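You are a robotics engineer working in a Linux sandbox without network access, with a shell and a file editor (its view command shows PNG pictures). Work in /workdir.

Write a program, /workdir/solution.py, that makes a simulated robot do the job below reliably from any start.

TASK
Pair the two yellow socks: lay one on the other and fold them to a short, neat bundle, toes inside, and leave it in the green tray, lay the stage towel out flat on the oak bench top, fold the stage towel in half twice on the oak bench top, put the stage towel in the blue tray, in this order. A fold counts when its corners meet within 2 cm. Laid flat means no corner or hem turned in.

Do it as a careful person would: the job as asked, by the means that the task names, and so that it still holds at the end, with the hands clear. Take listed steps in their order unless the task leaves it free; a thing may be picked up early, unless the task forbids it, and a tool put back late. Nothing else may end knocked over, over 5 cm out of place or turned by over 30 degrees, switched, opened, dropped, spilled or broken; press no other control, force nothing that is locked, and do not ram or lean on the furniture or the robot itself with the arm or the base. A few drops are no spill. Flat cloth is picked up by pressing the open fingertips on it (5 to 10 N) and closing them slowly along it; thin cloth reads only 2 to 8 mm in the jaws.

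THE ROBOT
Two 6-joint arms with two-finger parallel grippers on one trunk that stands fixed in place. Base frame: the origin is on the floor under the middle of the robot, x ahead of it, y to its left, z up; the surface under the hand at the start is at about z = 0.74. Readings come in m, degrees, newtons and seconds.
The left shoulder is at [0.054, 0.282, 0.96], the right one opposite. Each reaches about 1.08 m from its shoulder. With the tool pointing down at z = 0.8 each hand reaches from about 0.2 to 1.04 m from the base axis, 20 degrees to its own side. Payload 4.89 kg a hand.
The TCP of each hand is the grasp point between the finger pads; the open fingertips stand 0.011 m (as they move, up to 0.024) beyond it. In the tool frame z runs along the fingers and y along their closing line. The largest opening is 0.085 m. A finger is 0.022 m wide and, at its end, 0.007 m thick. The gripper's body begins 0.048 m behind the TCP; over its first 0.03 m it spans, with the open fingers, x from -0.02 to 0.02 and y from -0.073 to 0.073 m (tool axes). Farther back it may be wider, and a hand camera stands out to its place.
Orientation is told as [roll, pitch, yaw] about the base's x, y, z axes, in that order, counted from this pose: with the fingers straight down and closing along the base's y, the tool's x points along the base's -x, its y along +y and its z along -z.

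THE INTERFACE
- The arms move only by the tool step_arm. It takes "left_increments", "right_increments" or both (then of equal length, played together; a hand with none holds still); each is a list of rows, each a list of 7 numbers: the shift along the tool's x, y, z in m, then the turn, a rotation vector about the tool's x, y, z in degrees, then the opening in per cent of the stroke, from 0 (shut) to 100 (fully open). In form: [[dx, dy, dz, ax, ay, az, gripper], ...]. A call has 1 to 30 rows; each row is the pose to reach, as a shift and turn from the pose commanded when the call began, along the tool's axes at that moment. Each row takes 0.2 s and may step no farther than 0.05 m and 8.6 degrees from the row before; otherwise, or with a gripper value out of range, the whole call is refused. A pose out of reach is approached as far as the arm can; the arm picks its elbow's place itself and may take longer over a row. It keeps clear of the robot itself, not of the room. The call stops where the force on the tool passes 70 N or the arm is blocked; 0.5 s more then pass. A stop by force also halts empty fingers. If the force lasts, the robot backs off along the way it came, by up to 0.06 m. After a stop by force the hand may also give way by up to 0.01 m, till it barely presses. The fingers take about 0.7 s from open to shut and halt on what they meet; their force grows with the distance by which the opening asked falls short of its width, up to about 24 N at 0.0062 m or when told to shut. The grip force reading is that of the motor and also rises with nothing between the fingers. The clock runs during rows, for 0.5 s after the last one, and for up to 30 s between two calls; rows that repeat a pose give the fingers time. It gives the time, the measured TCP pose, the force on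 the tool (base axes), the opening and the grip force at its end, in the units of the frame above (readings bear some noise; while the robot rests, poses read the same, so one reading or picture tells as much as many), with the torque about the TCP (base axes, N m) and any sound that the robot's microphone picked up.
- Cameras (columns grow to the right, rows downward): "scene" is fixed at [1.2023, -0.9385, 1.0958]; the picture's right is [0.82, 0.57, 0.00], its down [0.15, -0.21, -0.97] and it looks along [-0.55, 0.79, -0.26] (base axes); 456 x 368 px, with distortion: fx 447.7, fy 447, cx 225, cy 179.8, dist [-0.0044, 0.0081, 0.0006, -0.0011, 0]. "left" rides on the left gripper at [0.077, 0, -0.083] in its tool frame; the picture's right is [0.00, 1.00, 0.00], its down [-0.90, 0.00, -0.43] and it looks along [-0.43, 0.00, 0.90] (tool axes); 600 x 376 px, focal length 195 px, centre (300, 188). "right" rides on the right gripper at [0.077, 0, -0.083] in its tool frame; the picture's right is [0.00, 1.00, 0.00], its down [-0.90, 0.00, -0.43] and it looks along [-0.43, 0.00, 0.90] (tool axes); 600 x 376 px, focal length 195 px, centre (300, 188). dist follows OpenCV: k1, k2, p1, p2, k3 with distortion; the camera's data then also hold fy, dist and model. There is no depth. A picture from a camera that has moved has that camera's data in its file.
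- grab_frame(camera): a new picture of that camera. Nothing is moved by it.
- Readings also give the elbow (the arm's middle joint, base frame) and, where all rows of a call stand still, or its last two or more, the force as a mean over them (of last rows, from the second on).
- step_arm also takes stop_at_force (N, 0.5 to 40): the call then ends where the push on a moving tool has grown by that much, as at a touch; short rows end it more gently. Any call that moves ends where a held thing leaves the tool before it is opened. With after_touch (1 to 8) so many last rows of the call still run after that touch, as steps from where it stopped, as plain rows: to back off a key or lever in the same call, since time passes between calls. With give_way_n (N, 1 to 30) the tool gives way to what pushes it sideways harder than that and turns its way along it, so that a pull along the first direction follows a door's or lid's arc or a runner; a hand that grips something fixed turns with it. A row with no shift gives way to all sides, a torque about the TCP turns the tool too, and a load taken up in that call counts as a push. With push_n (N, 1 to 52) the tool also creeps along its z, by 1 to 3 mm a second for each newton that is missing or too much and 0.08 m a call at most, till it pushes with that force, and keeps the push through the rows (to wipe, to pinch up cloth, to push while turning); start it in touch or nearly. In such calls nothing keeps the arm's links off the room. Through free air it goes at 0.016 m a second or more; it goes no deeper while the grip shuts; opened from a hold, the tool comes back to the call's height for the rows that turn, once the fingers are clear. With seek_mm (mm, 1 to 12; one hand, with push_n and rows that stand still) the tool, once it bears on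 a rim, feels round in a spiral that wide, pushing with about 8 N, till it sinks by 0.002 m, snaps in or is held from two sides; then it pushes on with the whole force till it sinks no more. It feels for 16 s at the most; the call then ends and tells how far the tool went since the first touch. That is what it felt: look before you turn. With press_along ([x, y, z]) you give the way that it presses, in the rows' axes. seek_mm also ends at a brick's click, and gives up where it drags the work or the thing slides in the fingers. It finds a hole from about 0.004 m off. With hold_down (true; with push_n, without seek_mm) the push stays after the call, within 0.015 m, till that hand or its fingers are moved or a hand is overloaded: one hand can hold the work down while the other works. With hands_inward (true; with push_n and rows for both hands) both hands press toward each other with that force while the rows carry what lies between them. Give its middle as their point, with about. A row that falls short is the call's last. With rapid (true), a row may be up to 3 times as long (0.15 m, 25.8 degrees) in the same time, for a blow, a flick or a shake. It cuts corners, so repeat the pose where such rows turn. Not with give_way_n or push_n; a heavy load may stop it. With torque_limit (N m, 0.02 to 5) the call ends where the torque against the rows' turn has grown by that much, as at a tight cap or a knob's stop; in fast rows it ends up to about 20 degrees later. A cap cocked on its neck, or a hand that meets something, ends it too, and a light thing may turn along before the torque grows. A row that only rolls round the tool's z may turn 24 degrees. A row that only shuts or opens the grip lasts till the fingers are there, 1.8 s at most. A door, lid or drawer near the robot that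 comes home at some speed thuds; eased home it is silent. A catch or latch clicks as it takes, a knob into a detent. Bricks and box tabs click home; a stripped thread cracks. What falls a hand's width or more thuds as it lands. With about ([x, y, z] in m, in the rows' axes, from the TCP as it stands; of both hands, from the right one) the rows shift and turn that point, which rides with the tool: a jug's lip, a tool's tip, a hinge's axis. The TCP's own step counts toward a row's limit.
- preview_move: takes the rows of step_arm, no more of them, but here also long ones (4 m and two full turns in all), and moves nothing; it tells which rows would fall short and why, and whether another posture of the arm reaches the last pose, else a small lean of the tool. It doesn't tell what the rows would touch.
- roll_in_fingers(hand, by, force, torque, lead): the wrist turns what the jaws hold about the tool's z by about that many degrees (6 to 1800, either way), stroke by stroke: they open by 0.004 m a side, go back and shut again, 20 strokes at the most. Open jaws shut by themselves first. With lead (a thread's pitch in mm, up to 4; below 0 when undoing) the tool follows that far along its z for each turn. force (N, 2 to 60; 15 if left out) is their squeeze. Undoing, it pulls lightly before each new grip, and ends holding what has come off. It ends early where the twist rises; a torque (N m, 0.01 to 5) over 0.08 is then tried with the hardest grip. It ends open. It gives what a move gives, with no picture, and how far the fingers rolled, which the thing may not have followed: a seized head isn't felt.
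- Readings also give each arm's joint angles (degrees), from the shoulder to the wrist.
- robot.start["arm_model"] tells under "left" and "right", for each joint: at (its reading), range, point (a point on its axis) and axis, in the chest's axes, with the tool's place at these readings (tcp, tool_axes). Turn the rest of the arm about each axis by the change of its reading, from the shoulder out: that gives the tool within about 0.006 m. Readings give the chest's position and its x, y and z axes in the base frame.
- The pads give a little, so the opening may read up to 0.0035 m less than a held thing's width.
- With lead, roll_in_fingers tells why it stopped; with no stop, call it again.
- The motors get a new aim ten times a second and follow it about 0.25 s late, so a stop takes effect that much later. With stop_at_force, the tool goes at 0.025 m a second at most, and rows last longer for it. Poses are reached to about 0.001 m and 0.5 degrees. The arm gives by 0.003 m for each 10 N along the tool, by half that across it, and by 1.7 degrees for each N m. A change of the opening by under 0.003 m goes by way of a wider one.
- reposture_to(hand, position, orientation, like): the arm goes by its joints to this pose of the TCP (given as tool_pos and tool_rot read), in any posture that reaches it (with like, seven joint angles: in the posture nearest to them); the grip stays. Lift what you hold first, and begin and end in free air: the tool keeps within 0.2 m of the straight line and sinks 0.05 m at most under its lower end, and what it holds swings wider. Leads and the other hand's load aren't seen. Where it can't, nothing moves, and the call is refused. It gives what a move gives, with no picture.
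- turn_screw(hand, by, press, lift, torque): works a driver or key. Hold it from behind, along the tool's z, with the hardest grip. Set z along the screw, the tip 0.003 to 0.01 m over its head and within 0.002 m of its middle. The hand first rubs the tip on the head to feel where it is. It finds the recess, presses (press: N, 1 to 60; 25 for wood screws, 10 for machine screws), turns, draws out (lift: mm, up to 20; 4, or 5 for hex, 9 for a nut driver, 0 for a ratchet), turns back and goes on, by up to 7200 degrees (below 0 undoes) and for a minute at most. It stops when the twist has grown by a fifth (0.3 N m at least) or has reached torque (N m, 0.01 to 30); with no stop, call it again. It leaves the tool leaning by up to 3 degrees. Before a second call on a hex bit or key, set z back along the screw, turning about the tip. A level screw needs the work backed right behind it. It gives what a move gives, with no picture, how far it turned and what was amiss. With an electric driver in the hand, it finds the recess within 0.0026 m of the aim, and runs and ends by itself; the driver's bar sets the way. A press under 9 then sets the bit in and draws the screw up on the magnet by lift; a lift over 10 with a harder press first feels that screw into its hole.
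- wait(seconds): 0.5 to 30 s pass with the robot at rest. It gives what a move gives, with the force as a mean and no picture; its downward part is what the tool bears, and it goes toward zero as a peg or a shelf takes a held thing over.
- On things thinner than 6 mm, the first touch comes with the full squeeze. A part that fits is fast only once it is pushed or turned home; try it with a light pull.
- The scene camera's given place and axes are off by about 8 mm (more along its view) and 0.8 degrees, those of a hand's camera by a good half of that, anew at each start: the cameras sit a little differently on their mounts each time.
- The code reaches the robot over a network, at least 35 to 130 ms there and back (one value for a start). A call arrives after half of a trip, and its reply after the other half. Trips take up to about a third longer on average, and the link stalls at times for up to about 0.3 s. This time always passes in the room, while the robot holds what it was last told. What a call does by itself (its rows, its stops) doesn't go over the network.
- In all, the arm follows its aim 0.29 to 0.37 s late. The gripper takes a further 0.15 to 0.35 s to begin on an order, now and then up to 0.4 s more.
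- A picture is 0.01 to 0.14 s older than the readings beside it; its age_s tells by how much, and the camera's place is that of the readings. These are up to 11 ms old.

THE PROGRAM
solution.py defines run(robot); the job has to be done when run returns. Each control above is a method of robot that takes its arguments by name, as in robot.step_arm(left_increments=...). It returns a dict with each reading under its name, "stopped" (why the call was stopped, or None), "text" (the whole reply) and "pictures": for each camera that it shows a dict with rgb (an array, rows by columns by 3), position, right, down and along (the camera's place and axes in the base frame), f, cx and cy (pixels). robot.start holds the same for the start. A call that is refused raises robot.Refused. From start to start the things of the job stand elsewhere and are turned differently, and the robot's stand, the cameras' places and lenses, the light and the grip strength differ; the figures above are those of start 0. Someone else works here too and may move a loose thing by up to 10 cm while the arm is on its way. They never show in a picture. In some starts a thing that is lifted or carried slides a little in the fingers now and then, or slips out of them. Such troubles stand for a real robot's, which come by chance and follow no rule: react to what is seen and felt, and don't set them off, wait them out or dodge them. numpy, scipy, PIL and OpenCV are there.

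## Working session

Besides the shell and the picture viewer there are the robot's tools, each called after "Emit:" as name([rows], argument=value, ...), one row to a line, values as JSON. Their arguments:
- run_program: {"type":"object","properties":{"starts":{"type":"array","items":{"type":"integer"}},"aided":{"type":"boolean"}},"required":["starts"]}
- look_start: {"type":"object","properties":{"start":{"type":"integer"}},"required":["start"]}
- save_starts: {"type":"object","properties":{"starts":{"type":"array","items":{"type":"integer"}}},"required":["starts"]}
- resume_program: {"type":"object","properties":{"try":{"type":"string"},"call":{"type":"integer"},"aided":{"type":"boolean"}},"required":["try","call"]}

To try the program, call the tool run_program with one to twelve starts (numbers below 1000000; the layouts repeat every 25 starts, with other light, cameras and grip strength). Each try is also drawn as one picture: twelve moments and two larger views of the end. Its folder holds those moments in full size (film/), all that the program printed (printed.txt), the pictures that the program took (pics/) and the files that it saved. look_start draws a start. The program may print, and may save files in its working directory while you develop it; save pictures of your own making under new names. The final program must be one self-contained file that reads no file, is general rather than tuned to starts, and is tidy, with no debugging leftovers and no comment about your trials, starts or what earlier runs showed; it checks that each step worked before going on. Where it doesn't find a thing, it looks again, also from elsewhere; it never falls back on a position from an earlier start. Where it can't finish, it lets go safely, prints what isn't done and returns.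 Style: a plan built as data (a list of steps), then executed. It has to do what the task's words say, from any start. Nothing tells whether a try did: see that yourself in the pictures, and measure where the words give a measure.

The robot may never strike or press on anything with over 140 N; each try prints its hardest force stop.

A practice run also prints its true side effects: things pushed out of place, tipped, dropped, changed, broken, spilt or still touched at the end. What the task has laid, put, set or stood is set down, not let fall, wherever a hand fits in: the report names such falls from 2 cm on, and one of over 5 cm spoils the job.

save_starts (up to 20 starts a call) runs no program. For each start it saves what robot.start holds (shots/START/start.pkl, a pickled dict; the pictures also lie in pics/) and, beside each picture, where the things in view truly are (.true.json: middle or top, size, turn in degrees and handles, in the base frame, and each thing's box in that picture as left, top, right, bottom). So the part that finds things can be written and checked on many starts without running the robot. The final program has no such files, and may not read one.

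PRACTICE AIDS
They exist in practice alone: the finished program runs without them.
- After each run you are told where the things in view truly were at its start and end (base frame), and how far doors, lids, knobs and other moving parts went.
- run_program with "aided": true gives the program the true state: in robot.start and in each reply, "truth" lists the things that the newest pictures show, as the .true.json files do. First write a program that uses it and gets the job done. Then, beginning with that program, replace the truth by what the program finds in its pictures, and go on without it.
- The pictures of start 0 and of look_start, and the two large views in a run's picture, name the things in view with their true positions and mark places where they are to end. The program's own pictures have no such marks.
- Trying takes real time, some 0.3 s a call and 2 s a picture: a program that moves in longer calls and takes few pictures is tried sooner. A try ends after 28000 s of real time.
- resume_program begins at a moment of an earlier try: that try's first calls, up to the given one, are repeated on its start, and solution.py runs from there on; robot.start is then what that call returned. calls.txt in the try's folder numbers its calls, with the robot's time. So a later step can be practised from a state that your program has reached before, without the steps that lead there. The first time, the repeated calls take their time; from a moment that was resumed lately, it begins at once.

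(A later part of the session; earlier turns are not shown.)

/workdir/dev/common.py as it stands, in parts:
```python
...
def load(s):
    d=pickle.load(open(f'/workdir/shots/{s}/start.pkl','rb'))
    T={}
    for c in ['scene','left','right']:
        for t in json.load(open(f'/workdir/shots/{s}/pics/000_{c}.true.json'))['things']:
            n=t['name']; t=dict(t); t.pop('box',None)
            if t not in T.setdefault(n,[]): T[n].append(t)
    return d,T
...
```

View /workdir/view/m.png

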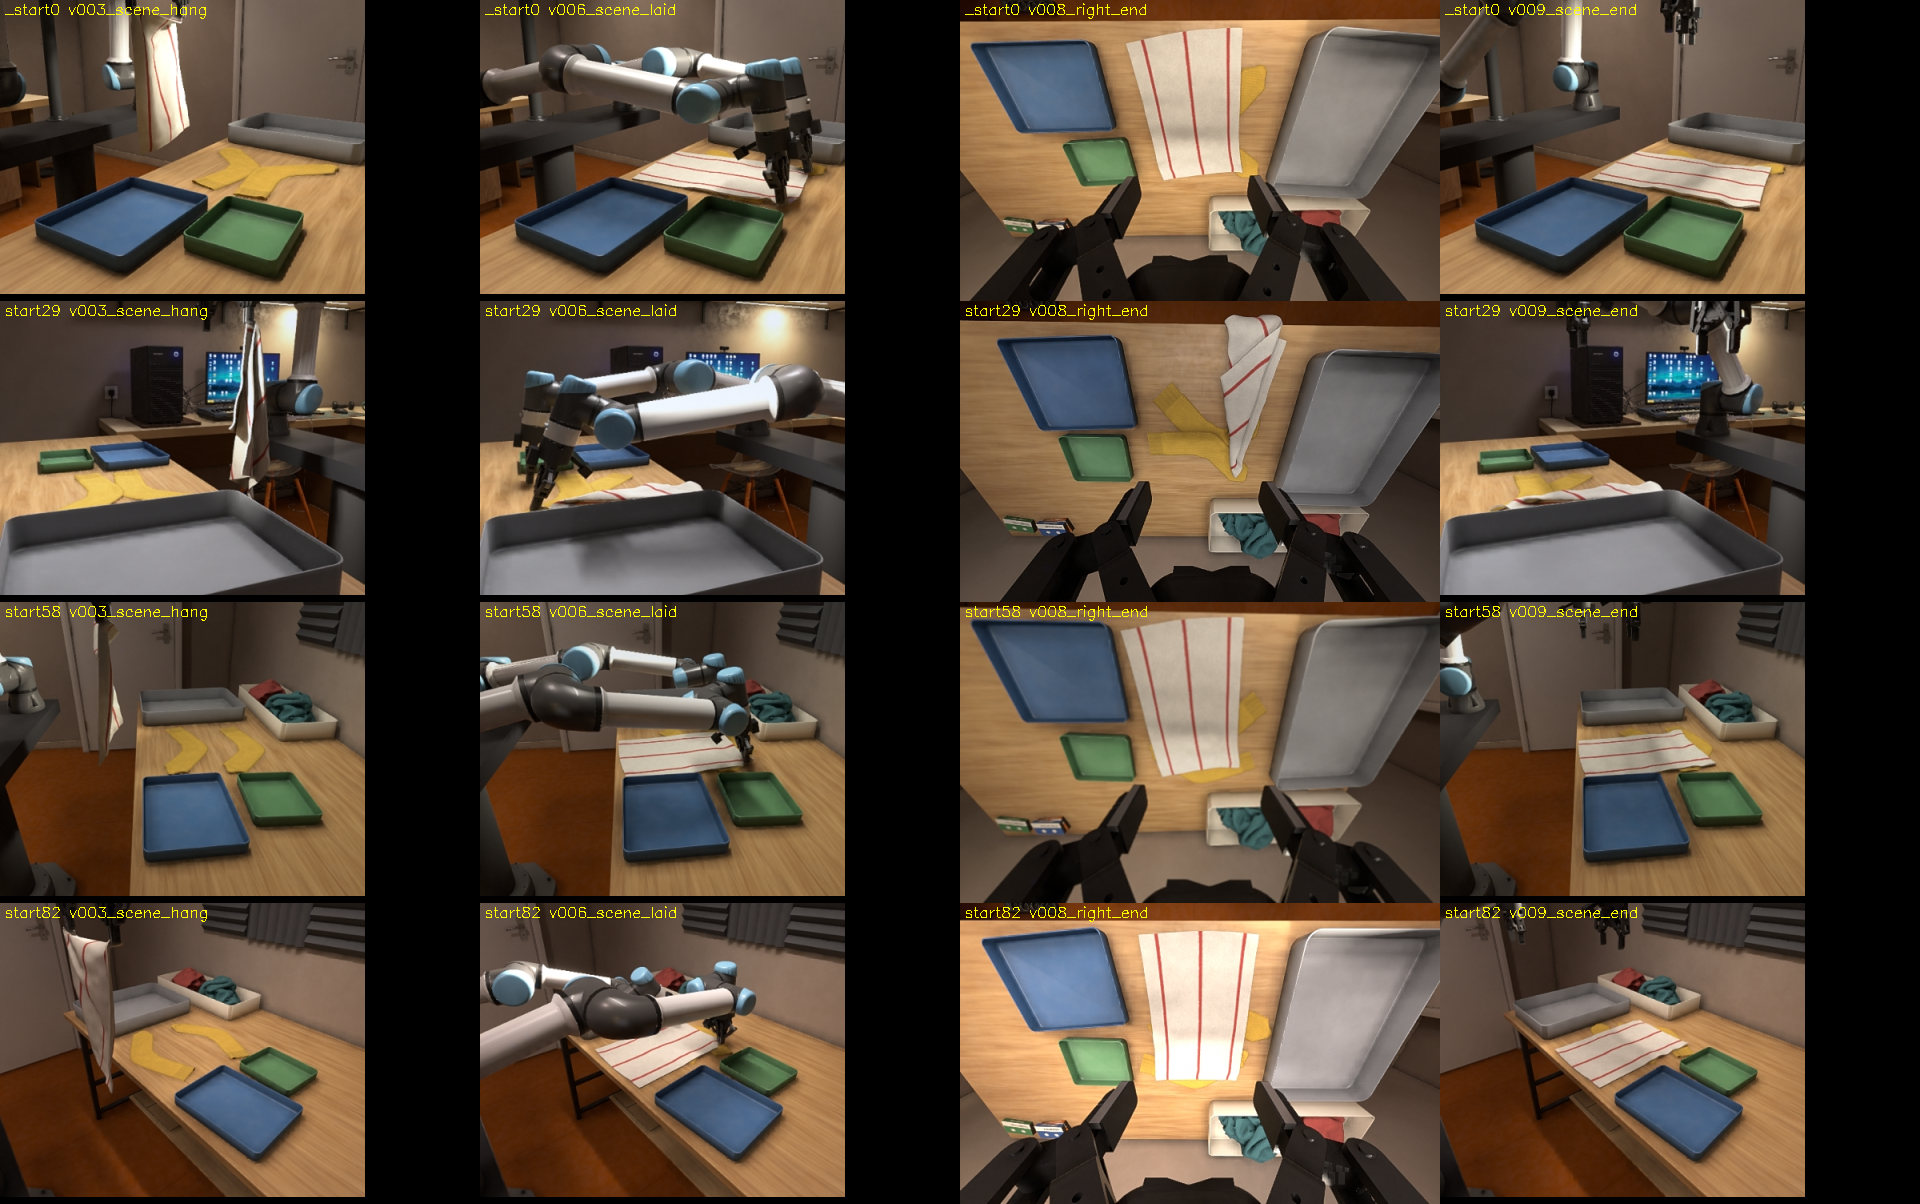

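```bash
cd /workdir; ls; ls runs dev; cat dev/motion.py; cat dev/devkit.py dev/prim.py dev/e5.py
```

```text
dev
pics
runs
shots
solution.py
start0
view
dev:
a.py
b.py
common.py
crop.py
devkit.py
e1.py
e2.py
e3.py
e4.py
e5.py
lib0.py
mont.py
motion.py
o.py
pk.py
prim.py

runs:
002_start1
004_start0
005_start0
005_start1
005_start5
006_start0
006_start32
006_start33
006_start48
006_start7
006_start8
007_start107
007_start132
007_start157
007_start182
007_start207
007_start232
007_start257
007_start282
007_start32
007_start57
007_start7
007_start82
008_start0
008_start29
008_start58
008_start82
import numpy as np
import cv2
from scipy.spatial.transform import Rotation

HANDS = ("left", "right")
ARM_BASE = {"left": np.array([0.06, 0.42]), "right": np.array([0.06, -0.42])}
FULL_GAP = 0.085
BENCH = 0.74


class Setback(Exception):
    """A move or a grasp did not go as planned."""


# ---------------------------------------------------------------- geometry

def unit(v):
    return np.asarray(v, float) / max(np.linalg.norm(v), 1e-9)


def way(degrees):
    return np.array([np.cos(np.radians(degrees)), np.sin(np.radians(degrees))])


def heading(v):
    return float(np.degrees(np.arctan2(v[1], v[0])))


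def wrap(degrees, period=360.0):
    return (degrees + period / 2) % period - period / 2


def left_of(v):
    return np.array([-v[1], v[0]])


def dist(a, b):
    return float(np.linalg.norm(np.asarray(a) - np.asarray(b)))


class Pose:
    """A hand's pose, told by its fingertips.

    xy is the middle between the tips and z their lowest point. side is the heading of the camera's side of the
    hand, lean a level vector that points where the tips lean (its length in degrees), and gap the opening.
    """

    def __init__(self, xy, z, side=180.0, lean=(0.0, 0.0), gap=0.0):
        self.xy, self.z, self.side = np.array(xy, float), float(z), float(side)
        self.lean, self.gap = np.array(lean, float), float(gap)

    def but(self, **changes):
        return Pose(**{**vars(self), **changes})

    def toward(self, other, t):
        return Pose(**{k: v + (vars(other)[k] - v) * t for k, v in vars(self).items()})

    def axes(self):
        upright = np.column_stack([[*way(self.side), 0], [*way(self.side - 90), 0], [0, 0, -1]])
        return Rotation.from_rotvec([self.lean[1], -self.lean[0], 0], degrees=True).as_matrix() @ upright

    def tcp(self):
        axes = self.axes()
        length = np.sqrt(0.0572 ** 2 - (self.gap / 2 - 0.005) ** 2) * 0.93 - 0.0292
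        corner = 0.011 * abs(axes[2, 0]) + (self.gap / 2 + 0.006) * abs(axes[2, 1])
        return np.array([*self.xy, self.z + corner]) - axes[:, 2] * length

    @staticmethod
    def of(hand, tcp, axes, gap):
        lean = unit(axes[:2, 2]) * np.degrees(np.arccos(np.clip(-axes[2, 2], -1, 1)))
        upright = Rotation.from_rotvec([-lean[1], lean[0], 0], degrees=True).as_matrix() @ axes
        pose = Pose((0, 0), 0, wrist_side(hand, tcp[:2], heading(upright[:, 0])), lean, gap)
        shift = tcp - pose.tcp()
        return pose.but(xy=shift[:2], z=shift[2])


def arm_heading(hand, xy):
    """Heading of the upright plane in which the arm lies when its wrist is over xy."""
    span = np.asarray(xy) - ARM_BASE[hand]
    return heading(span) + (1 if hand == "left" else -1) * np.degrees(np.arcsin(0.134 / np.linalg.norm(span)))


def wrist_side(hand, xy, side):
    """The same heading, counted within the wrist's range of turn."""
    plane = arm_heading(hand, xy)
    return plane + (side - plane) % 360


def overreach(hand, pose):
    """How far the wrist lies beyond the comfortable length of upper arm and forearm."""
    along = pose.axes()[:, 2]
    wrist = pose.tcp() - 0.242 * along
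    plane = way(arm_heading(hand, wrist[:2]))
    link = unit(np.cross(along, [*left_of(plane), 0]))
    joint = wrist - 0.1 * link
    return np.hypot((joint[:2] - ARM_BASE[hand]) @ plane, joint[2] - 0.96) - 0.806


def in_reach(hand, pose, direction=None, most=55.0):
    """The pose, leaning just as much more as the arm needs to get there."""
    if overreach(hand, pose) <= 0:
        return pose
    direction = unit(pose.xy - ARM_BASE[hand]) if direction is None else direction
    low, high = 0.0, most
    for _ in range(12):
        middle = (low + high) / 2
        if overreach(hand, pose.but(lean=pose.lean + direction * middle)) > 0:
            low = middle
        else:
            high = middle
    return pose.but(lean=pose.lean + direction * high)


# ---------------------------------------------------------------- arms

class Arms:
    """Moves the hands through poses in the base frame and keeps the latest readings."""

    def __init__(self, robot):
        self.robot, self.reading = robot, robot.start
        self.pose, self.doubt = {}, {}
        for hand in HANDS:
            self.pose[hand] = self.measured(hand, min(FULL_GAP, self.gap(hand)))
            self.doubt[hand] = 0

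    def gap(self, hand):
        return self.reading[hand + "_finger_gap"]

    def force(self, hand):
        return np.array(self.reading.get(hand + "_mean force", self.reading[hand + "_wrist_force"]))

    def measured(self, hand, gap):
        turn = Rotation.from_euler("xyz", self.reading[hand + "_tool_rot"], degrees=True).as_matrix()
        return Pose.of(hand, np.array(self.reading[hand + "_tool_pos"]), turn @ np.diag([-1.0, 1, -1]), gap)

    def rows(self, legs, pace):
        """Cuts legs ({hand: pose}, with an optional pace or count of rows) into rows that step_arm accepts."""
        now = {hand: self.pose[hand] for hand in HANDS if any(hand in leg for leg in legs)}
        rows = []
        for leg in legs:
            goal = {hand: leg.get(hand, now[hand]) for hand in now}
            count = max([leg.get("rows", 1)] + [
                int(np.ceil(dist([*now[h].xy, now[h].z], [*goal[h].xy, goal[h].z]) / leg.get("pace", pace) - 1e-6))
                for h in now])
            while True:
                cut = [{h: in_reach(h, now[h].toward(goal[h], i / count)) for h in now} for i in range(count + 1)]
                excess = max(max(dist(a[h].tcp(), b[h].tcp()) / 0.048,
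                                 np.degrees(Rotation.from_matrix(a[h].axes().T @ b[h].axes()).magnitude()) / 8.3)
                             for a, b in zip(cut, cut[1:]) for h in now)
                if excess <= 1:
                    break
                count = int(np.ceil(count * excess))
            rows += cut[1:]
            now = goal
        return rows

    def increments(self, rows):
        arguments = {}
        for hand in rows[0]:
            origin, axes = self.pose[hand].tcp(), self.pose[hand].axes()
            arguments[hand + "_increments"] = [
                [*map(float, axes.T @ (row[hand].tcp() - origin)),
                 *map(float, Rotation.from_matrix(axes.T @ row[hand].axes()).as_rotvec(degrees=True)),
                 float(np.clip(row[hand].gap / FULL_GAP * 100, 0, 100))] for row in rows]
        return arguments

    def move(self, *legs, pace=0.045, **options):
        rows = self.rows(legs, pace)
        while rows:
            count = len(rows) if len(rows) <= 30 else min(30, self.under_half_turn(rows))
            count = min(count, self.under_half_turn(rows))
            part, rows = rows[:count], rows[count:]
            self.reading = self.robot.step_arm(**self.increments(part), **options)
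            stopped = self.reading["stopped"] or ("out of reach" in self.reading["text"] and "out of reach")
            self.note(part, options)
            for hand, pose in part[-1].items():
                self.track(hand, pose, stopped, "push_n" in options)
            if stopped and "stop_at_force" in options and "as much as was asked" in stopped:
                return True
            if stopped:
                raise Setback(stopped)
        return False

    def under_half_turn(self, rows):
        for i, row in enumerate(rows):
            if any(abs(pose.side - self.pose[hand].side) > 165 for hand, pose in row.items()):
                return max(i, 1)
        return len(rows)

    def track(self, hand, asked, stopped, pushed):
        """Keeps the commanded pose, from which step_arm counts, also where the robot has changed it."""
        seen = self.measured(hand, asked.gap)
        seen.side = asked.side + wrap(seen.side - asked.side)
        if stopped:
            seen.side = wrist_side(hand, seen.xy, seen.side)
            self.pose[hand], self.doubt[hand] = seen, 3
        elif pushed:
            self.pose[hand], self.doubt[hand] = asked.but(z=seen.z - 0.0003 * self.force(hand)[2]), 2
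        elif self.doubt[hand] and np.linalg.norm(self.force(hand)) < 2.5:
            self.pose[hand] = asked.toward(seen, 0.6)
            self.doubt[hand] -= 1
        else:
            self.pose[hand] = asked

    def note(self, part, options):
        pass

# ---- development only
import os, pickle, time
_log = open("log.txt", "w")
def log(*a): print(*a, file=_log, flush=True)
def start_no(): return int(os.getcwd().split("start")[-1].split("_")[0])
_t = [time.time()]
def _note(self, part, options):
    r = self.reading; now = time.time()
    f = lambda v, n=1: np.round(v, n).tolist()
    log(f"[{r['t']:.1f} +{now-_t[0]:.0f}] n{len(part)}", options and {k: (v if np.isscalar(v) else '') for k, v in options.items()} or '', r["stopped"] or '', *[
        f"{h[0]}: {f([*p.xy, p.z], 3)} s{p.side:.0f} l{f(p.lean, 0)} e{f((np.array(r[h+'_tool_pos']) - p.tcp()) * 1000)} F{f(self.force(h))} gap {self.gap(h)*1000:.1f}" for h, p in part[-1].items()])
    _t[0] = now
    extra = [l for l in r["text"].split("\n") if not l.startswith(("t:", "left_", "right_", "chest", "left joints", "right joints", "stopped in"))]
    if extra: log("   NOTE", extra)
Arms.note = _note
_n = [0]
def snap(A, cam, tag=""):
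    r = A.robot.grab_frame(camera=cam)
    p = r["pictures"][cam]; _n[0] += 1
    pickle.dump(dict(p, truth=r.get("truth"), reading={k: v for k, v in r.items() if k.startswith(cam)}), open(f"v{_n[0]:03d}_{cam}_{tag}.pkl", "wb"))
    log("look", _n[0], cam, tag)
    A.truth = r.get("truth")
    return p
def things(t, name): return [x for x in t if x["name"] == name]
def run(robot):
    try: main(robot)
    except Setback as e: print("STOP", e)

def pinch(A, hold, floor, force=7.0, rows=6):
    """hold: hand -> (open pose, closed pose)"""
    A.move({h: a.but(z=floor + 0.03) for h, (a, b) in hold.items()}, {**{h: a.but(z=floor + 0.003) for h, (a, b) in hold.items()}, "pace": 0.014})
    z = floor + 0.003
    A.move({**{h: a.but(z=z) for h, (a, b) in hold.items()}, "rows": 3}, {**{h: b.but(z=z) for h, (a, b) in hold.items()}, "rows": rows},
           {h: b.but(z=z, side=b.side + 1) for h, (a, b) in hold.items()}, {h: b.but(z=z) for h, (a, b) in hold.items()}, push_n=force)

def edge_hold(h, p, out, side, inset=0.028, w=0.04, roll=6.0, meet=0.15):
    """p on the edge, out: unit vector off the cloth"""
    a = Pose(p + out * (w / 2 - inset), 0.75, wrist_side(h, p, side), -out * roll, w)
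    nod = left_of(out) * np.sign(left_of(out) @ (p - ARM_BASE[h]))
    a = in_reach(h, a, nod, 40)
    return a, a.but(xy=p + out * (meet * w - inset), gap=0.0)
def main(robot):
    A = Arms(robot)
    k = start_no() // 25
    T = robot.start["truth"]
    y0 = things(T, "oak bench top")[0]["top"][1]
    c = np.array(things(T, "stage towel")[0]["corners"])
    far, near = c[0, :2], c[3, :2]
    inset, w = [(0.028, 0.04), (0.028, 0.04), (0.035, 0.05), (0.022, 0.04)][k % 4]
    hold = {"left": edge_hold("left", far + way(115) * 0.013, way(25), 115, inset, w), "right": edge_hold("right", near + way(67) * 0.013, way(157), 67, inset, w)}
    A.move({"left": hold["left"][0].but(z=0.88), "right": A.pose["right"].but(side=90)}, {"right": hold["right"][0].but(z=0.88)})
    pinch(A, hold, 0.747)
    snap(A, "left", "shut"); snap(A, "right", "shut")
    yc = y0 + 0.12
    W = 0.30 - 2 * inset + 0.004
    def both(c, z, ang, w=W, **k):
        return {**{h: Pose(np.array(c) + s * way(ang) * w / 2, z, 90 + ang) for h, s in (("left", 1), ("right", -1))}, **k}
    mid = (far + near) / 2
    A.move({h: A.pose[h].but(z=0.84) for h in HANDS}, both(mid + [-0.08, -0.06], 1.05, 30, W - .01), both([0.6, yc + 0.15], 1.19, 70), both([0.49, yc], 1.19, 90), {"rows": 3})
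    snap(A, "scene", "hang"); snap(A, "left", "hang")
    A.move(both([0.49, yc], 0.84, 90), both([0.75, yc], 0.80, 90))
    snap(A, "scene", "drag")
    X = 0.99
    end = both([X, yc], 0.744, 90, pace=0.02)
    for h in HANDS: end[h] = in_reach(h, end[h].but(xy=end[h].xy + [0, 0.03 * (1 if h == "left" else -1)], gap=0.02), way(0), 45).but(xy=end[h].xy, gap=0)
    A.move({h: end[h].but(z=0.77, xy=end[h].xy - [0.03, 0]) for h in HANDS}, end, pace=0.03)
    snap(A, "scene", "laid"); snap(A, "left", "laid")
    print(things(A.truth, "stage towel"))
    sw = 0.03 if k % 4 != 1 else 0.008
    A.move({**{h: end[h].but(xy=end[h].xy + [0, s * 0.006], gap=0.014) for h, s in (("left", 1), ("right", -1))}, "rows": 3}, {"rows": 1},
           {**{h: end[h].but(xy=end[h].xy + [0, s * sw], gap=0.016, z=0.746) for h, s in (("left", 1), ("right", -1))}, "rows": 3},
           {h: end[h].but(xy=end[h].xy + [-0.01, s * sw], gap=0.03, z=0.84) for h, s in (("left", 1), ("right", -1))},
           {"left": Pose([0.6, yc + 0.4], 1.1, 180, gap=.085), "right": Pose([0.75, yc], 1.13, 180, gap=.085)})
    snap(A, "right", "end"); snap(A, "scene", "end")
    print(things(A.truth, "stage towel"))
```

```bash
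cd /workdir; cat dev/common.py dev/o.py dev/pk.py dev/crop.py dev/mont.py; cat runs/008_start29/log.txt; ls runs/008_start29
```

```text
import pickle, json, numpy as np, cv2, glob
def load(s):
    d=pickle.load(open(f'/workdir/shots/{s}/start.pkl','rb'))
    T={}
    for c in ['scene','left','right']:
        for t in json.load(open(f'/workdir/shots/{s}/pics/000_{c}.true.json'))['things']:
            n=t['name']; t=dict(t); t.pop('box',None)
            if t not in T.setdefault(n,[]): T[n].append(t)
    return d,T
def pics(d):
    return d['pictures'] if 'pictures' in d else {c:d[c] for c in ['scene','left','right']}
def proj(p,P):
    q=P-p['position']; z=q@p['along']
    return np.stack([p['cx']+p['f']*(q@p['right'])/z,p['cy']+p.get('fy',p['f'])*(q@p['down'])/z],-1)
def ortho(p,z=0.74,x=(0.4,1.4),y=(-1.0,0.9),res=0.002):
    X,Y=np.meshgrid(np.arange(x[1],x[0],-res),np.arange(y[1],y[0],-res),indexing='ij')
    uv=proj(p,np.stack([X,Y,X*0+z],-1)).astype(np.float32)
    return cv2.remap(p['rgb'],uv[...,0],uv[...,1],cv2.INTER_LINEAR)
# o.py out x0 x1 y0 y1 res z cols files...   top-down views with a grid
import sys,os
from common import *
out=sys.argv[1]; x0,x1,y0,y1,res,z=map(float,sys.argv[2:8]); cols=int(sys.argv[8])
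ims=[]
for f in [f for a in sys.argv[9:] for f in sorted(glob.glob(a))]:
    if f.endswith('.png'):
        p={k:np.array(v) for k,v in json.load(open(f[:-4]+'.json')).items()}; p['rgb']=cv2.imread(f)[...,::-1]
    else: p=pickle.load(open(f,'rb'))
    im=np.ascontiguousarray(ortho(p,z,(x0,x1),(y0,y1),res)[...,::-1])
    for x in np.arange(np.ceil(x0*20)/20,x1,0.05):
        r=int(round((x1-x)/res)); cv2.putText(im,f'{x:.2f}',(0,r+4),0,0.35,(255,255,255),1)
        for y in np.arange(np.ceil(y0*20)/20,y1,0.05):
            c=int(round((y1-y)/res)); cv2.drawMarker(im,(c,r),(255,80,0),0,5)
    for y in np.arange(np.ceil(y0*10)/10,y1,0.1):
        cv2.putText(im,f'{y:.1f}',(int((y1-y)/res)-12,im.shape[0]-3),0,0.35,(255,255,255),1)
    cv2.putText(im,os.path.basename(f)[:-4],(40,14),0,0.5,(0,255,255),1)
    ims.append(im)
while len(ims)%cols: ims.append(ims[0]*0)
cv2.imwrite('/workdir/view/'+out+'.png',np.vstack([np.hstack(ims[i:i+cols]) for i in range(0,len(ims),cols)]))
# pk.py out cols scale pkl-globs...
import sys,cv2,numpy as np,glob,os,pickle
out,cols,sc=sys.argv[1],int(sys.argv[2]),float(sys.argv[3])
fs=[f for a in sys.argv[4:] for f in sorted(glob.glob(a))]
ims=[]
for f in fs:
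    im=np.ascontiguousarray(pickle.load(open(f,'rb'))['rgb'][...,::-1]); im=cv2.resize(im,None,fx=sc,fy=sc,interpolation=cv2.INTER_AREA if sc<1 else cv2.INTER_CUBIC)
    cv2.putText(im,f.split('/')[-2][-7:]+' '+os.path.basename(f)[:-4],(4,14),0,0.5,(0,255,255),1); ims.append(im)
H=max(i.shape[0] for i in ims);W=max(i.shape[1] for i in ims)
ims=[cv2.copyMakeBorder(i,0,H-i.shape[0],0,W-i.shape[1],0) for i in ims]
while len(ims)%cols: ims.append(ims[0]*0)
cv2.imwrite('/workdir/view/'+out+'.png',np.vstack([np.hstack(ims[i:i+cols]) for i in range(0,len(ims),cols)]))
# crop.py out cols scale x0 y0 x1 y1 globs
import sys,cv2,numpy as np,glob,os,pickle
out,cols,sc=sys.argv[1],int(sys.argv[2]),float(sys.argv[3]); b=list(map(int,sys.argv[4:8]))
fs=[f for a in sys.argv[8:] for f in sorted(glob.glob(a))]
ims=[]
for f in fs:
    im=np.ascontiguousarray(pickle.load(open(f,'rb'))['rgb'][b[1]:b[3],b[0]:b[2],::-1]); im=cv2.resize(im,None,fx=sc,fy=sc,interpolation=cv2.INTER_CUBIC)
    im=np.clip(255*(im/255.)**0.75,0,255).astype(np.uint8)
    cv2.putText(im,f.split('/')[-2].split('start')[-1]+' '+os.path.basename(f)[1:-4],(4,14),0,0.5,(0,255,255),1); ims.append(im)
while len(ims)%cols: ims.append(ims[0]*0)
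cv2.imwrite('/workdir/view/'+out+'.png',np.vstack([np.hstack(ims[i:i+cols]) for i in range(0,len(ims),cols)]))
import sys,cv2,numpy as np,glob,os
# mont.py out cols scale files...
out,cols,sc=sys.argv[1],int(sys.argv[2]),float(sys.argv[3])
fs=[f for a in sys.argv[4:] for f in sorted(glob.glob(a))]
ims=[]
for f in fs:
    im=cv2.imread(f); im=cv2.resize(im,None,fx=sc,fy=sc,interpolation=cv2.INTER_AREA if sc<1 else cv2.INTER_CUBIC)
    cv2.putText(im,os.path.basename(f)[:-4],(4,14),0,0.5,(0,255,255),1); ims.append(im)
H=max(i.shape[0] for i in ims);W=max(i.shape[1] for i in ims)
ims=[cv2.copyMakeBorder(i,0,H-i.shape[0],0,W-i.shape[1],0) for i in ims]
while len(ims)%cols: ims.append(ims[0]*0)
cv2.imwrite('/workdir/view/'+out+'.png',np.vstack([np.hstack(ims[i:i+cols]) for i in range(0,len(ims),cols)]))
[5.1 +6] n22   l: [0.903, 0.252, 0.88] s115 l[-5.0, -3.0] e[0.2, 0.3, 0.5] F[-1.0, 0.8, 0.2] gap 40.1 r: [0.653, 0.269, 0.88] s67 l[6.0, -1.0] e[-0.1, 1.2, 0.7] F[0.0, -0.1, 0.0] gap 40.3
[7.7 +4] n5   l: [0.903, 0.252, 0.75] s115 l[-5.0, -3.0] e[-0.6, 0.3, 0.4] F[-0.2, -1.0, 0.1] gap 40.1 r: [0.653, 0.269, 0.75] s67 l[6.0, -2.0] e[0.5, 1.6, 20.6] F[-0.7, -3.5, 34.1] gap 41.6
[10.5 +10] n11 {'push_n': 7.0}  l: [0.891, 0.246, 0.75] s115 l[-5.0, -3.0] e[1.4, 0.1, -4.0] F[1.0, 0.8, 6.9] gap 6.5 r: [0.666, 0.263, 0.75] s67 l[6.0, -2.0] e[-1.5, 1.4, 11.3] F[-0.6, -0.4, -0.6] gap 0.0
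look 1 left shut
look 2 right shut
[17.0 +29] n24   l: [0.49, 0.044, 1.19] s180 l[0.0, 0.0] e[-1.1, -0.8, -1.2] F[-0.3, -0.5, -0.7] gap 2.6 r: [0.49, -0.204, 1.19] s180 l[0.0, 0.0] e[-0.9, 1.2, -0.2] F[-0.1, -0.4, -0.2] gap 0.0
look 3 scene hang
look 4 left hang
[20.6 +17] n14   l: [0.75, 0.044, 0.8] s180 l[0.0, 0.0] e[-1.1, 1.2, -0.2] F[-1.1, 0.1, -0.6] gap 2.6 r: [0.75, -0.204, 0.8] s180 l[0.0, 0.0] e[0.4, -0.1, 0.9] F[-0.4, 0.2, 0.3] gap 0.0
look 5 scene drag
[23.5 +27] n10   l: [0.99, 0.044, 0.744] s180 l[22.0, -1.0] e[0.4, 0.4, 3.8] F[-1.5, 0.1, 6.4] gap 2.6 r: [0.99, -0.204, 0.744] s180 l[9.0, 0.0] e[-0.8, 1.0, -0.1] F[-0.1, 0.1, -0.1] gap 0.0
look 6 scene laid
look 7 left laid
[28.8 +26] n22   l: [0.6, 0.32, 1.1] s180 l[0.0, 0.0] e[-0.9, -0.9, -0.6] F[-0.6, 0.4, 0.4] gap 85.4 r: [0.75, -0.08, 1.13] s180 l[0.0, 0.0] e[-2.5, 0.1, -0.3] F[0.6, 0.0, -1.0] gap 85.3
look 8 right end
look 9 scene end
calls.txt
film
film.png
log.txt
pics
printed.txt
solution.py
v001_left_shut.pkl
v002_right_shut.pkl
v003_scene_hang.pkl
v004_left_hang.pkl
v005_scene_drag.pkl
v006_scene_laid.pkl
v007_left_laid.pkl
v008_right_end.pkl
v009_scene_end.pkl
```

```bash
cd /workdir/dev; python3 pk.py a 2 1.0 '../runs/008_start29/v00[12]*' '../runs/008_start0/v00[12]*'; python3 - <<'E'
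from common import *
for s in [4,0]:
    d,T=load(s)
    for n in T: print(s,n,T[n])
E
```

```text
4 green tray inside [{'name': 'green tray inside', 'top': [0.924, -0.422, 0.744], 'size': [0.19, 0.16], 'yaw': -91.0}]
4 yellow sock [{'name': 'yellow sock', 'centre': [0.729, -0.055, 0.742], 'corners': [[0.713, -0.236, 0.746], [0.794, -0.246, 0.742], [0.672, 0.109, 0.745], [0.612, 0.095, 0.745]], 'top_z': 0.749}, {'name': 'yellow sock', 'centre': [0.891, -0.069, 0.743], 'corners': [[0.915, -0.249, 0.745], [0.999, 0.086, 0.746], [0.94, 0.098, 0.742], [0.835, -0.263, 0.742]], 'top_z': 0.751}]
4 stage towel [{'name': 'stage towel', 'centre': [0.808, 0.353, 0.767], 'corners': [[0.916, 0.244, 0.748], [0.929, 0.396, 0.772], [0.729, 0.421, 0.75], [0.641, 0.26, 0.754]], 'top_z': 0.826}]
4 oak bench top [{'name': 'oak bench top', 'top': [0.949, -0.2, 0.74], 'size': [1.49, 0.789], 'yaw': -90.0}]
4 blue tray inside [{'name': 'blue tray inside', 'top': [0.701, -0.424, 0.744], 'size': [0.28, 0.22], 'yaw': -88.0}]
4 grey basket [{'name': 'grey basket', 'centre': [0.848, 0.371, 0.775], 'size': [0.34, 0.47, 0.07], 'yaw': -91.0, 'tilt': 0, 'foot_top_z': [0.74, 0.81]}]
4 blue tray [{'name': 'blue tray', 'centre': [0.701, -0.424, 0.757], 'size': [0.29, 0.23, 0.035], 'yaw': -88.0, 'tilt': 0, 'foot_top_z': [0.74, 0.775]}]
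0 green tray inside [{'name': 'green tray inside', 'top': [0.943, -0.358, 0.744], 'size': [0.19, 0.16], 'yaw': -87.0}]
0 yellow sock [{'name': 'yellow sock', 'centre': [0.729, 0.008, 0.742], 'corners': [[0.7, -0.171, 0.745], [0.78, -0.187, 0.742], [0.685, 0.176, 0.745], [0.624, 0.166, 0.745]], 'top_z': 0.749}, {'name': 'yellow sock', 'centre': [0.891, 0.009, 0.743], 'corners': [[0.909, -0.172, 0.745], [1.006, 0.159, 0.746], [0.946, 0.174, 0.742], [0.828, -0.183, 0.742]], 'top_z': 0.75}]
0 stage towel [{'name': 'stage towel', 'centre': [0.809, 0.403, 0.768], 'corners': [[0.916, 0.29, 0.747], [0.929, 0.445, 0.772], [0.731, 0.472, 0.75], [0.64, 0.314, 0.754]], 'top_z': 0.826}]
0 oak bench top [{'name': 'oak bench top', 'top': [0.949, -0.15, 0.74], 'size': [1.49, 0.789], 'yaw': -90.0}]
0 blue tray inside [{'name': 'blue tray inside', 'top': [0.711, -0.433, 0.744], 'size': [0.28, 0.22], 'yaw': -89.0}]
0 grey basket [{'name': 'grey basket', 'centre': [0.832, 0.406, 0.775], 'size': [0.34, 0.47, 0.07], 'yaw': -94.0, 'tilt': 0, 'foot_top_z': [0.74, 0.81]}]
```

View /workdir/view/a.png

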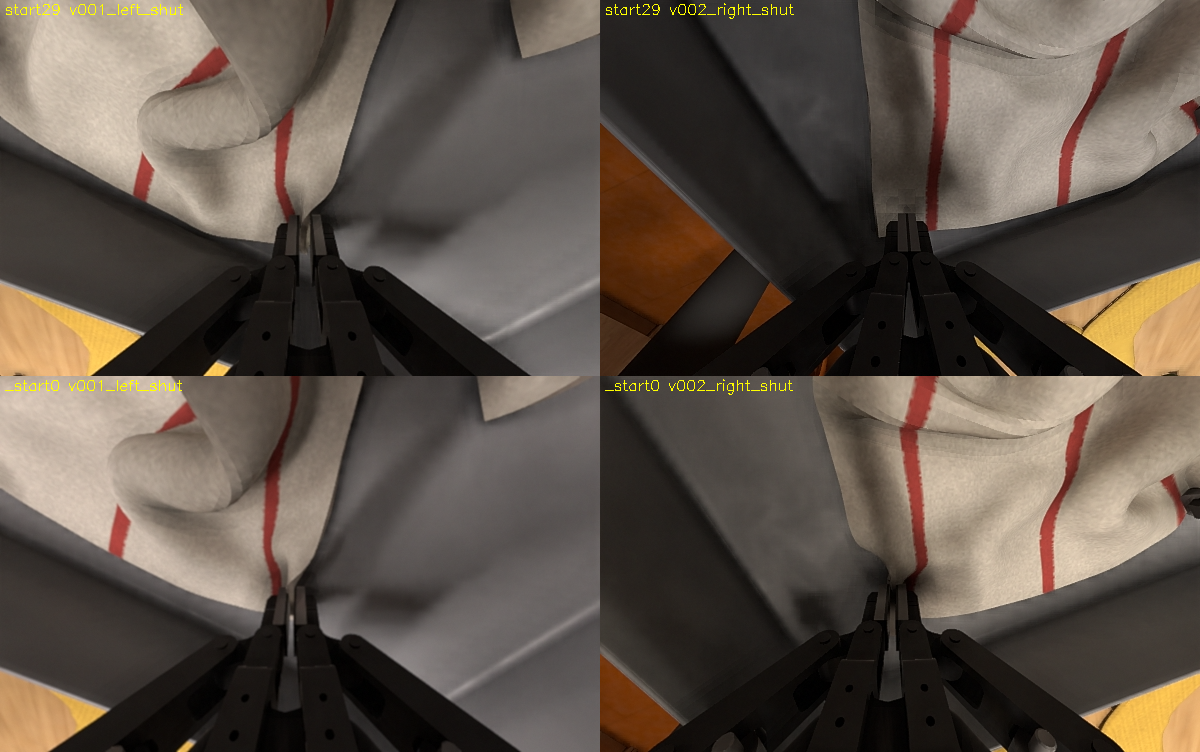

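```bash
cd /workdir/dev; python3 mont.py a 3 0.66 ../shots/{0,11,7,13}/pics/000_{left,right,scene}.png; python3 - <<'E'
from common import *
for s in range(25):
    d,T=load(s)
    f=lambda n,k='centre':np.round(T[n][0][k][:2],2).tolist() if n in T else None
    y=lambda n:T[n][0]['yaw'] if n in T else None
    print(s,f('oak bench top','top')[1],'B',f('blue tray inside','top'),y('blue tray inside'),'G',f('green tray inside','top'),y('green tray inside'),'K',f('grey basket'),y('grey basket'),'L',np.round(d['left_tool_pos'],2),'R',np.round(d['right_tool_pos'],2))
E
```

```text
0 -0.15 B [0.71, -0.43] -89.0 G [0.94, -0.36] -87.0 K [0.83, 0.41] -94.0 L [0.59 0.26 1.04] R [ 0.53 -0.18  1.09]
1 -0.2 B [0.7, -0.42] -94.0 G [0.94, -0.43] -93.0 K [0.84, 0.33] -88.0 L [0.53 0.19 1.02] R [ 0.59 -0.2   1.09]
2 -0.25 B [0.7, -0.5] -87.0 G [0.93, -0.47] -90.0 K [0.84, 0.3] -84.0 L [0.69 0.29 1.05] R [ 0.63 -0.34  1.08]
3 -0.15 B [0.69, -0.44] -93.0 G [0.94, -0.37] -85.0 K [0.84, 0.38] -90.0 L [0.67 0.31 1.04] R [ 0.53 -0.17  1.01]
4 -0.2 B [0.7, -0.42] -88.0 G [0.92, -0.42] -91.0 K [0.85, 0.37] -91.0 L [0.66 0.33 1.06] R [ 0.54 -0.15  1.01]
5 -0.2 B [0.69, -0.48] -86.0 G [0.94, -0.43] -82.0 K None None L [0.53 0.31 1.1 ] R [ 0.62 -0.3   1.05]
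6 -0.2 B [0.69, -0.48] -91.0 G [0.93, -0.43] -80.0 K [0.82, 0.31] -86.0 L [0.61 0.31 1.1 ] R [ 0.65 -0.27  1.08]
7 -0.3 B [0.7, -0.54] -85.0 G [0.93, -0.52] -91.0 K [0.82, 0.22] -90.0 L [0.61 0.13 1.08] R [ 0.56 -0.38  1.02]
8 -0.1 B [0.69, -0.33] -90.0 G [0.93, -0.3] -93.0 K None None L [0.51 0.35 1.09] R [ 0.55 -0.1   1.02]
9 -0.25 B [0.7, -0.47] -92.0 G [0.93, -0.49] -89.0 K [0.81, 0.3] -92.0 L [0.59 0.21 1.05] R [ 0.71 -0.34  1.02]
10 -0.2 B [0.7, -0.48] -94.0 G [0.94, -0.42] -83.0 K [0.81, 0.34] -87.0 L [0.67 0.33 1.09] R [ 0.66 -0.2   1.05]
11 -0.2 B [0.69, -0.51] -91.0 G [0.93, -0.42] -95.0 K [0.83, 0.34] -89.0 L [0.62 0.2  1.1 ] R [ 0.5  -0.25  1.1 ]
12 -0.2 B [0.69, -0.43] -90.0 G [0.94, -0.39] -93.0 K None None L [0.5  0.24 1.05] R [ 0.57 -0.28  1.11]
13 -0.1 B [0.7, -0.36] -90.0 G [0.93, -0.31] -83.0 K [0.86, 0.46] -90.0 L [0.64 0.48 1.06] R [ 0.55 -0.12  1.06]
14 -0.2 B [0.71, -0.48] -91.0 G [0.93, -0.43] -90.0 K [0.84, 0.33] -95.0 L [0.59 0.32 1.11] R [ 0.68 -0.22  1.02]
15 -0.3 B [0.7, -0.61] -87.0 G [0.94, -0.52] -98.0 K [0.83, 0.24] -97.0 L [0.66 0.2  1.04] R [ 0.6  -0.35  1.06]
16 -0.3 B [0.7, -0.56] -85.0 G [0.93, -0.51] -92.0 K [0.83, 0.26] -88.0 L [0.57 0.22 1.02] R [ 0.6  -0.31  1.11]
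17 -0.2 B [0.71, -0.5] -88.0 G [0.94, -0.35] -98.0 K [0.81, 0.33] -86.0 L [0.66 0.37 1.06] R [ 0.53 -0.18  1.09]
18 -0.2 B [0.7, -0.48] -88.0 G [0.94, -0.43] -93.0 K [0.83, 0.34] -94.0 L [0.67 0.24 1.05] R [ 0.54 -0.16  1.09]
19 -0.15 B [0.69, -0.42] -90.0 G [0.94, -0.37] -94.0 K [0.85, 0.4] -90.0 L [0.63 0.33 1.08] R [ 0.54 -0.16  1.09]
20 -0.2 B [0.7, -0.49] -90.0 G [0.94, -0.43] -91.0 K None None L [0.52 0.22 1.09] R [ 0.53 -0.18  1.1 ]
21 -0.2 B [0.7, -0.42] -90.0 G [0.94, -0.39] -87.0 K [0.82, 0.35] -95.0 L [0.63 0.24 1.08] R [ 0.67 -0.32  1.06]
22 -0.2 B [0.69, -0.45] -88.0 G [0.93, -0.42] -94.0 K [0.82, 0.36] -90.0 L [0.65 0.26 1.05] R [ 0.58 -0.26  1.  ]
23 -0.25 B [0.7, -0.55] -89.0 G [0.94, -0.47] -84.0 K [0.83, 0.33] -89.0 L [0.59 0.28 1.06] R [ 0.6  -0.36  1.07]
24 -0.15 B [0.71, -0.43] -92.0 G [0.93, -0.38] -90.0 K [0.82, 0.41] -89.0 L [0.56 0.28 1.01] R [ 0.55 -0.12  1.02]
```

View /workdir/view/a.png

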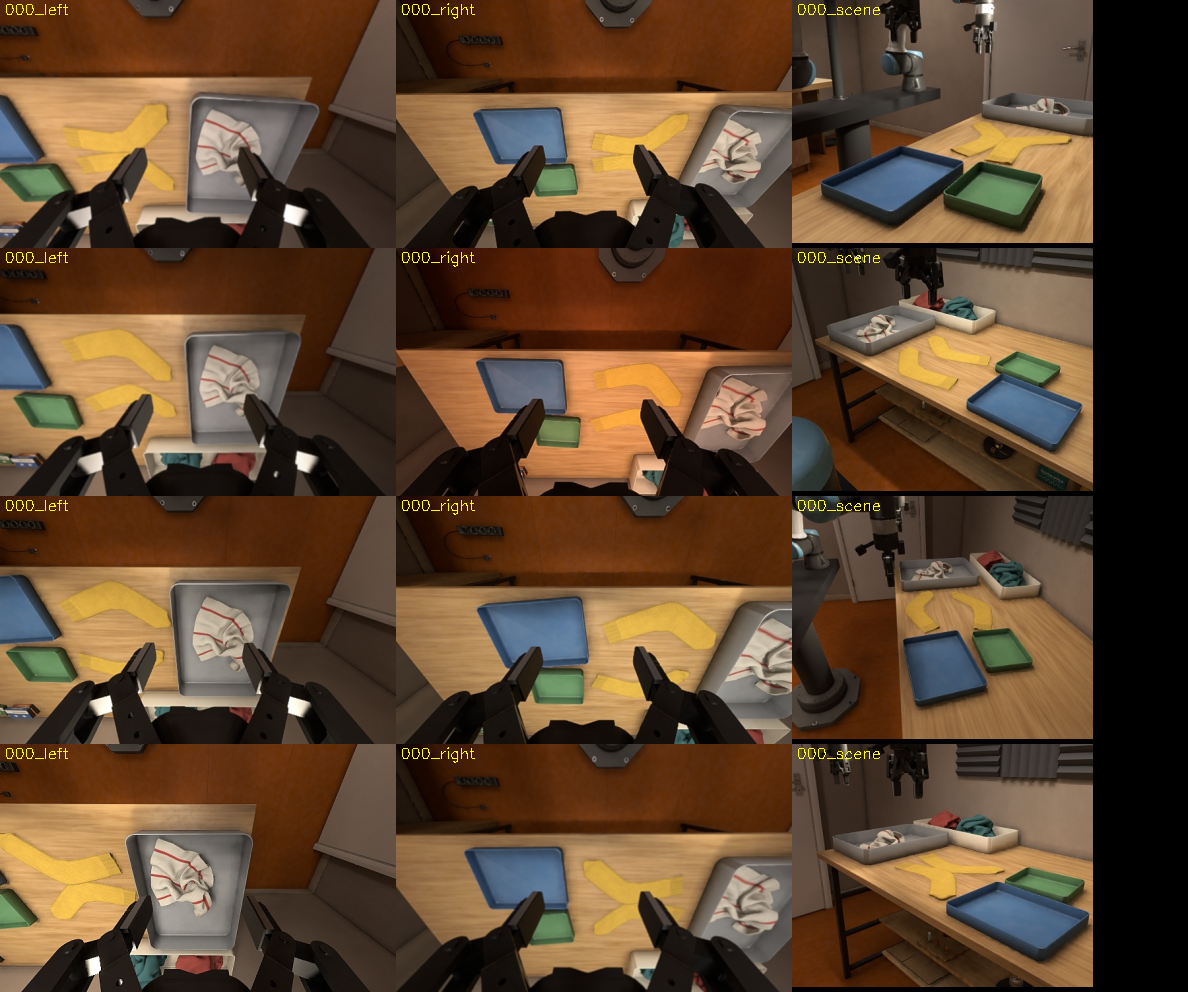

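```bash
cd /workdir/dev; python3 - <<'E'
from common import *
from scipy.spatial.transform import Rotation
ims=[]
for s in range(8):
    d,T=load(s)
    for h in ['left','right']:
        p=d[h]
        R=Rotation.from_euler("xyz", d[h+"_tool_rot"], degrees=True).as_matrix()@np.diag([-1.,1,-1])
        print(s,h,np.round(R.T@(p['position']-d[h+'_tool_pos']),4),np.round(R.T@p['along'],3),np.round(R.T@p['right'],3),p['f'],p['cx'],p['cy'],p['rgb'].shape,[k for k in p if k not in('rgb','position','along','right','down','f','cx','cy')])
        ims.append(cv2.resize(p['rgb'][190:290,170:430,::-1],None,fx=1.2,fy=1.2,interpolation=cv2.INTER_CUBIC))
cv2.imwrite('../view/a.png',np.vstack([np.hstack(ims[i:i+4]) for i in range(0,16,4)]))
E
```

```text
Traceback (most recent call last):
  File "<stdin>", line 7, in <module>
KeyError: 'left'
```

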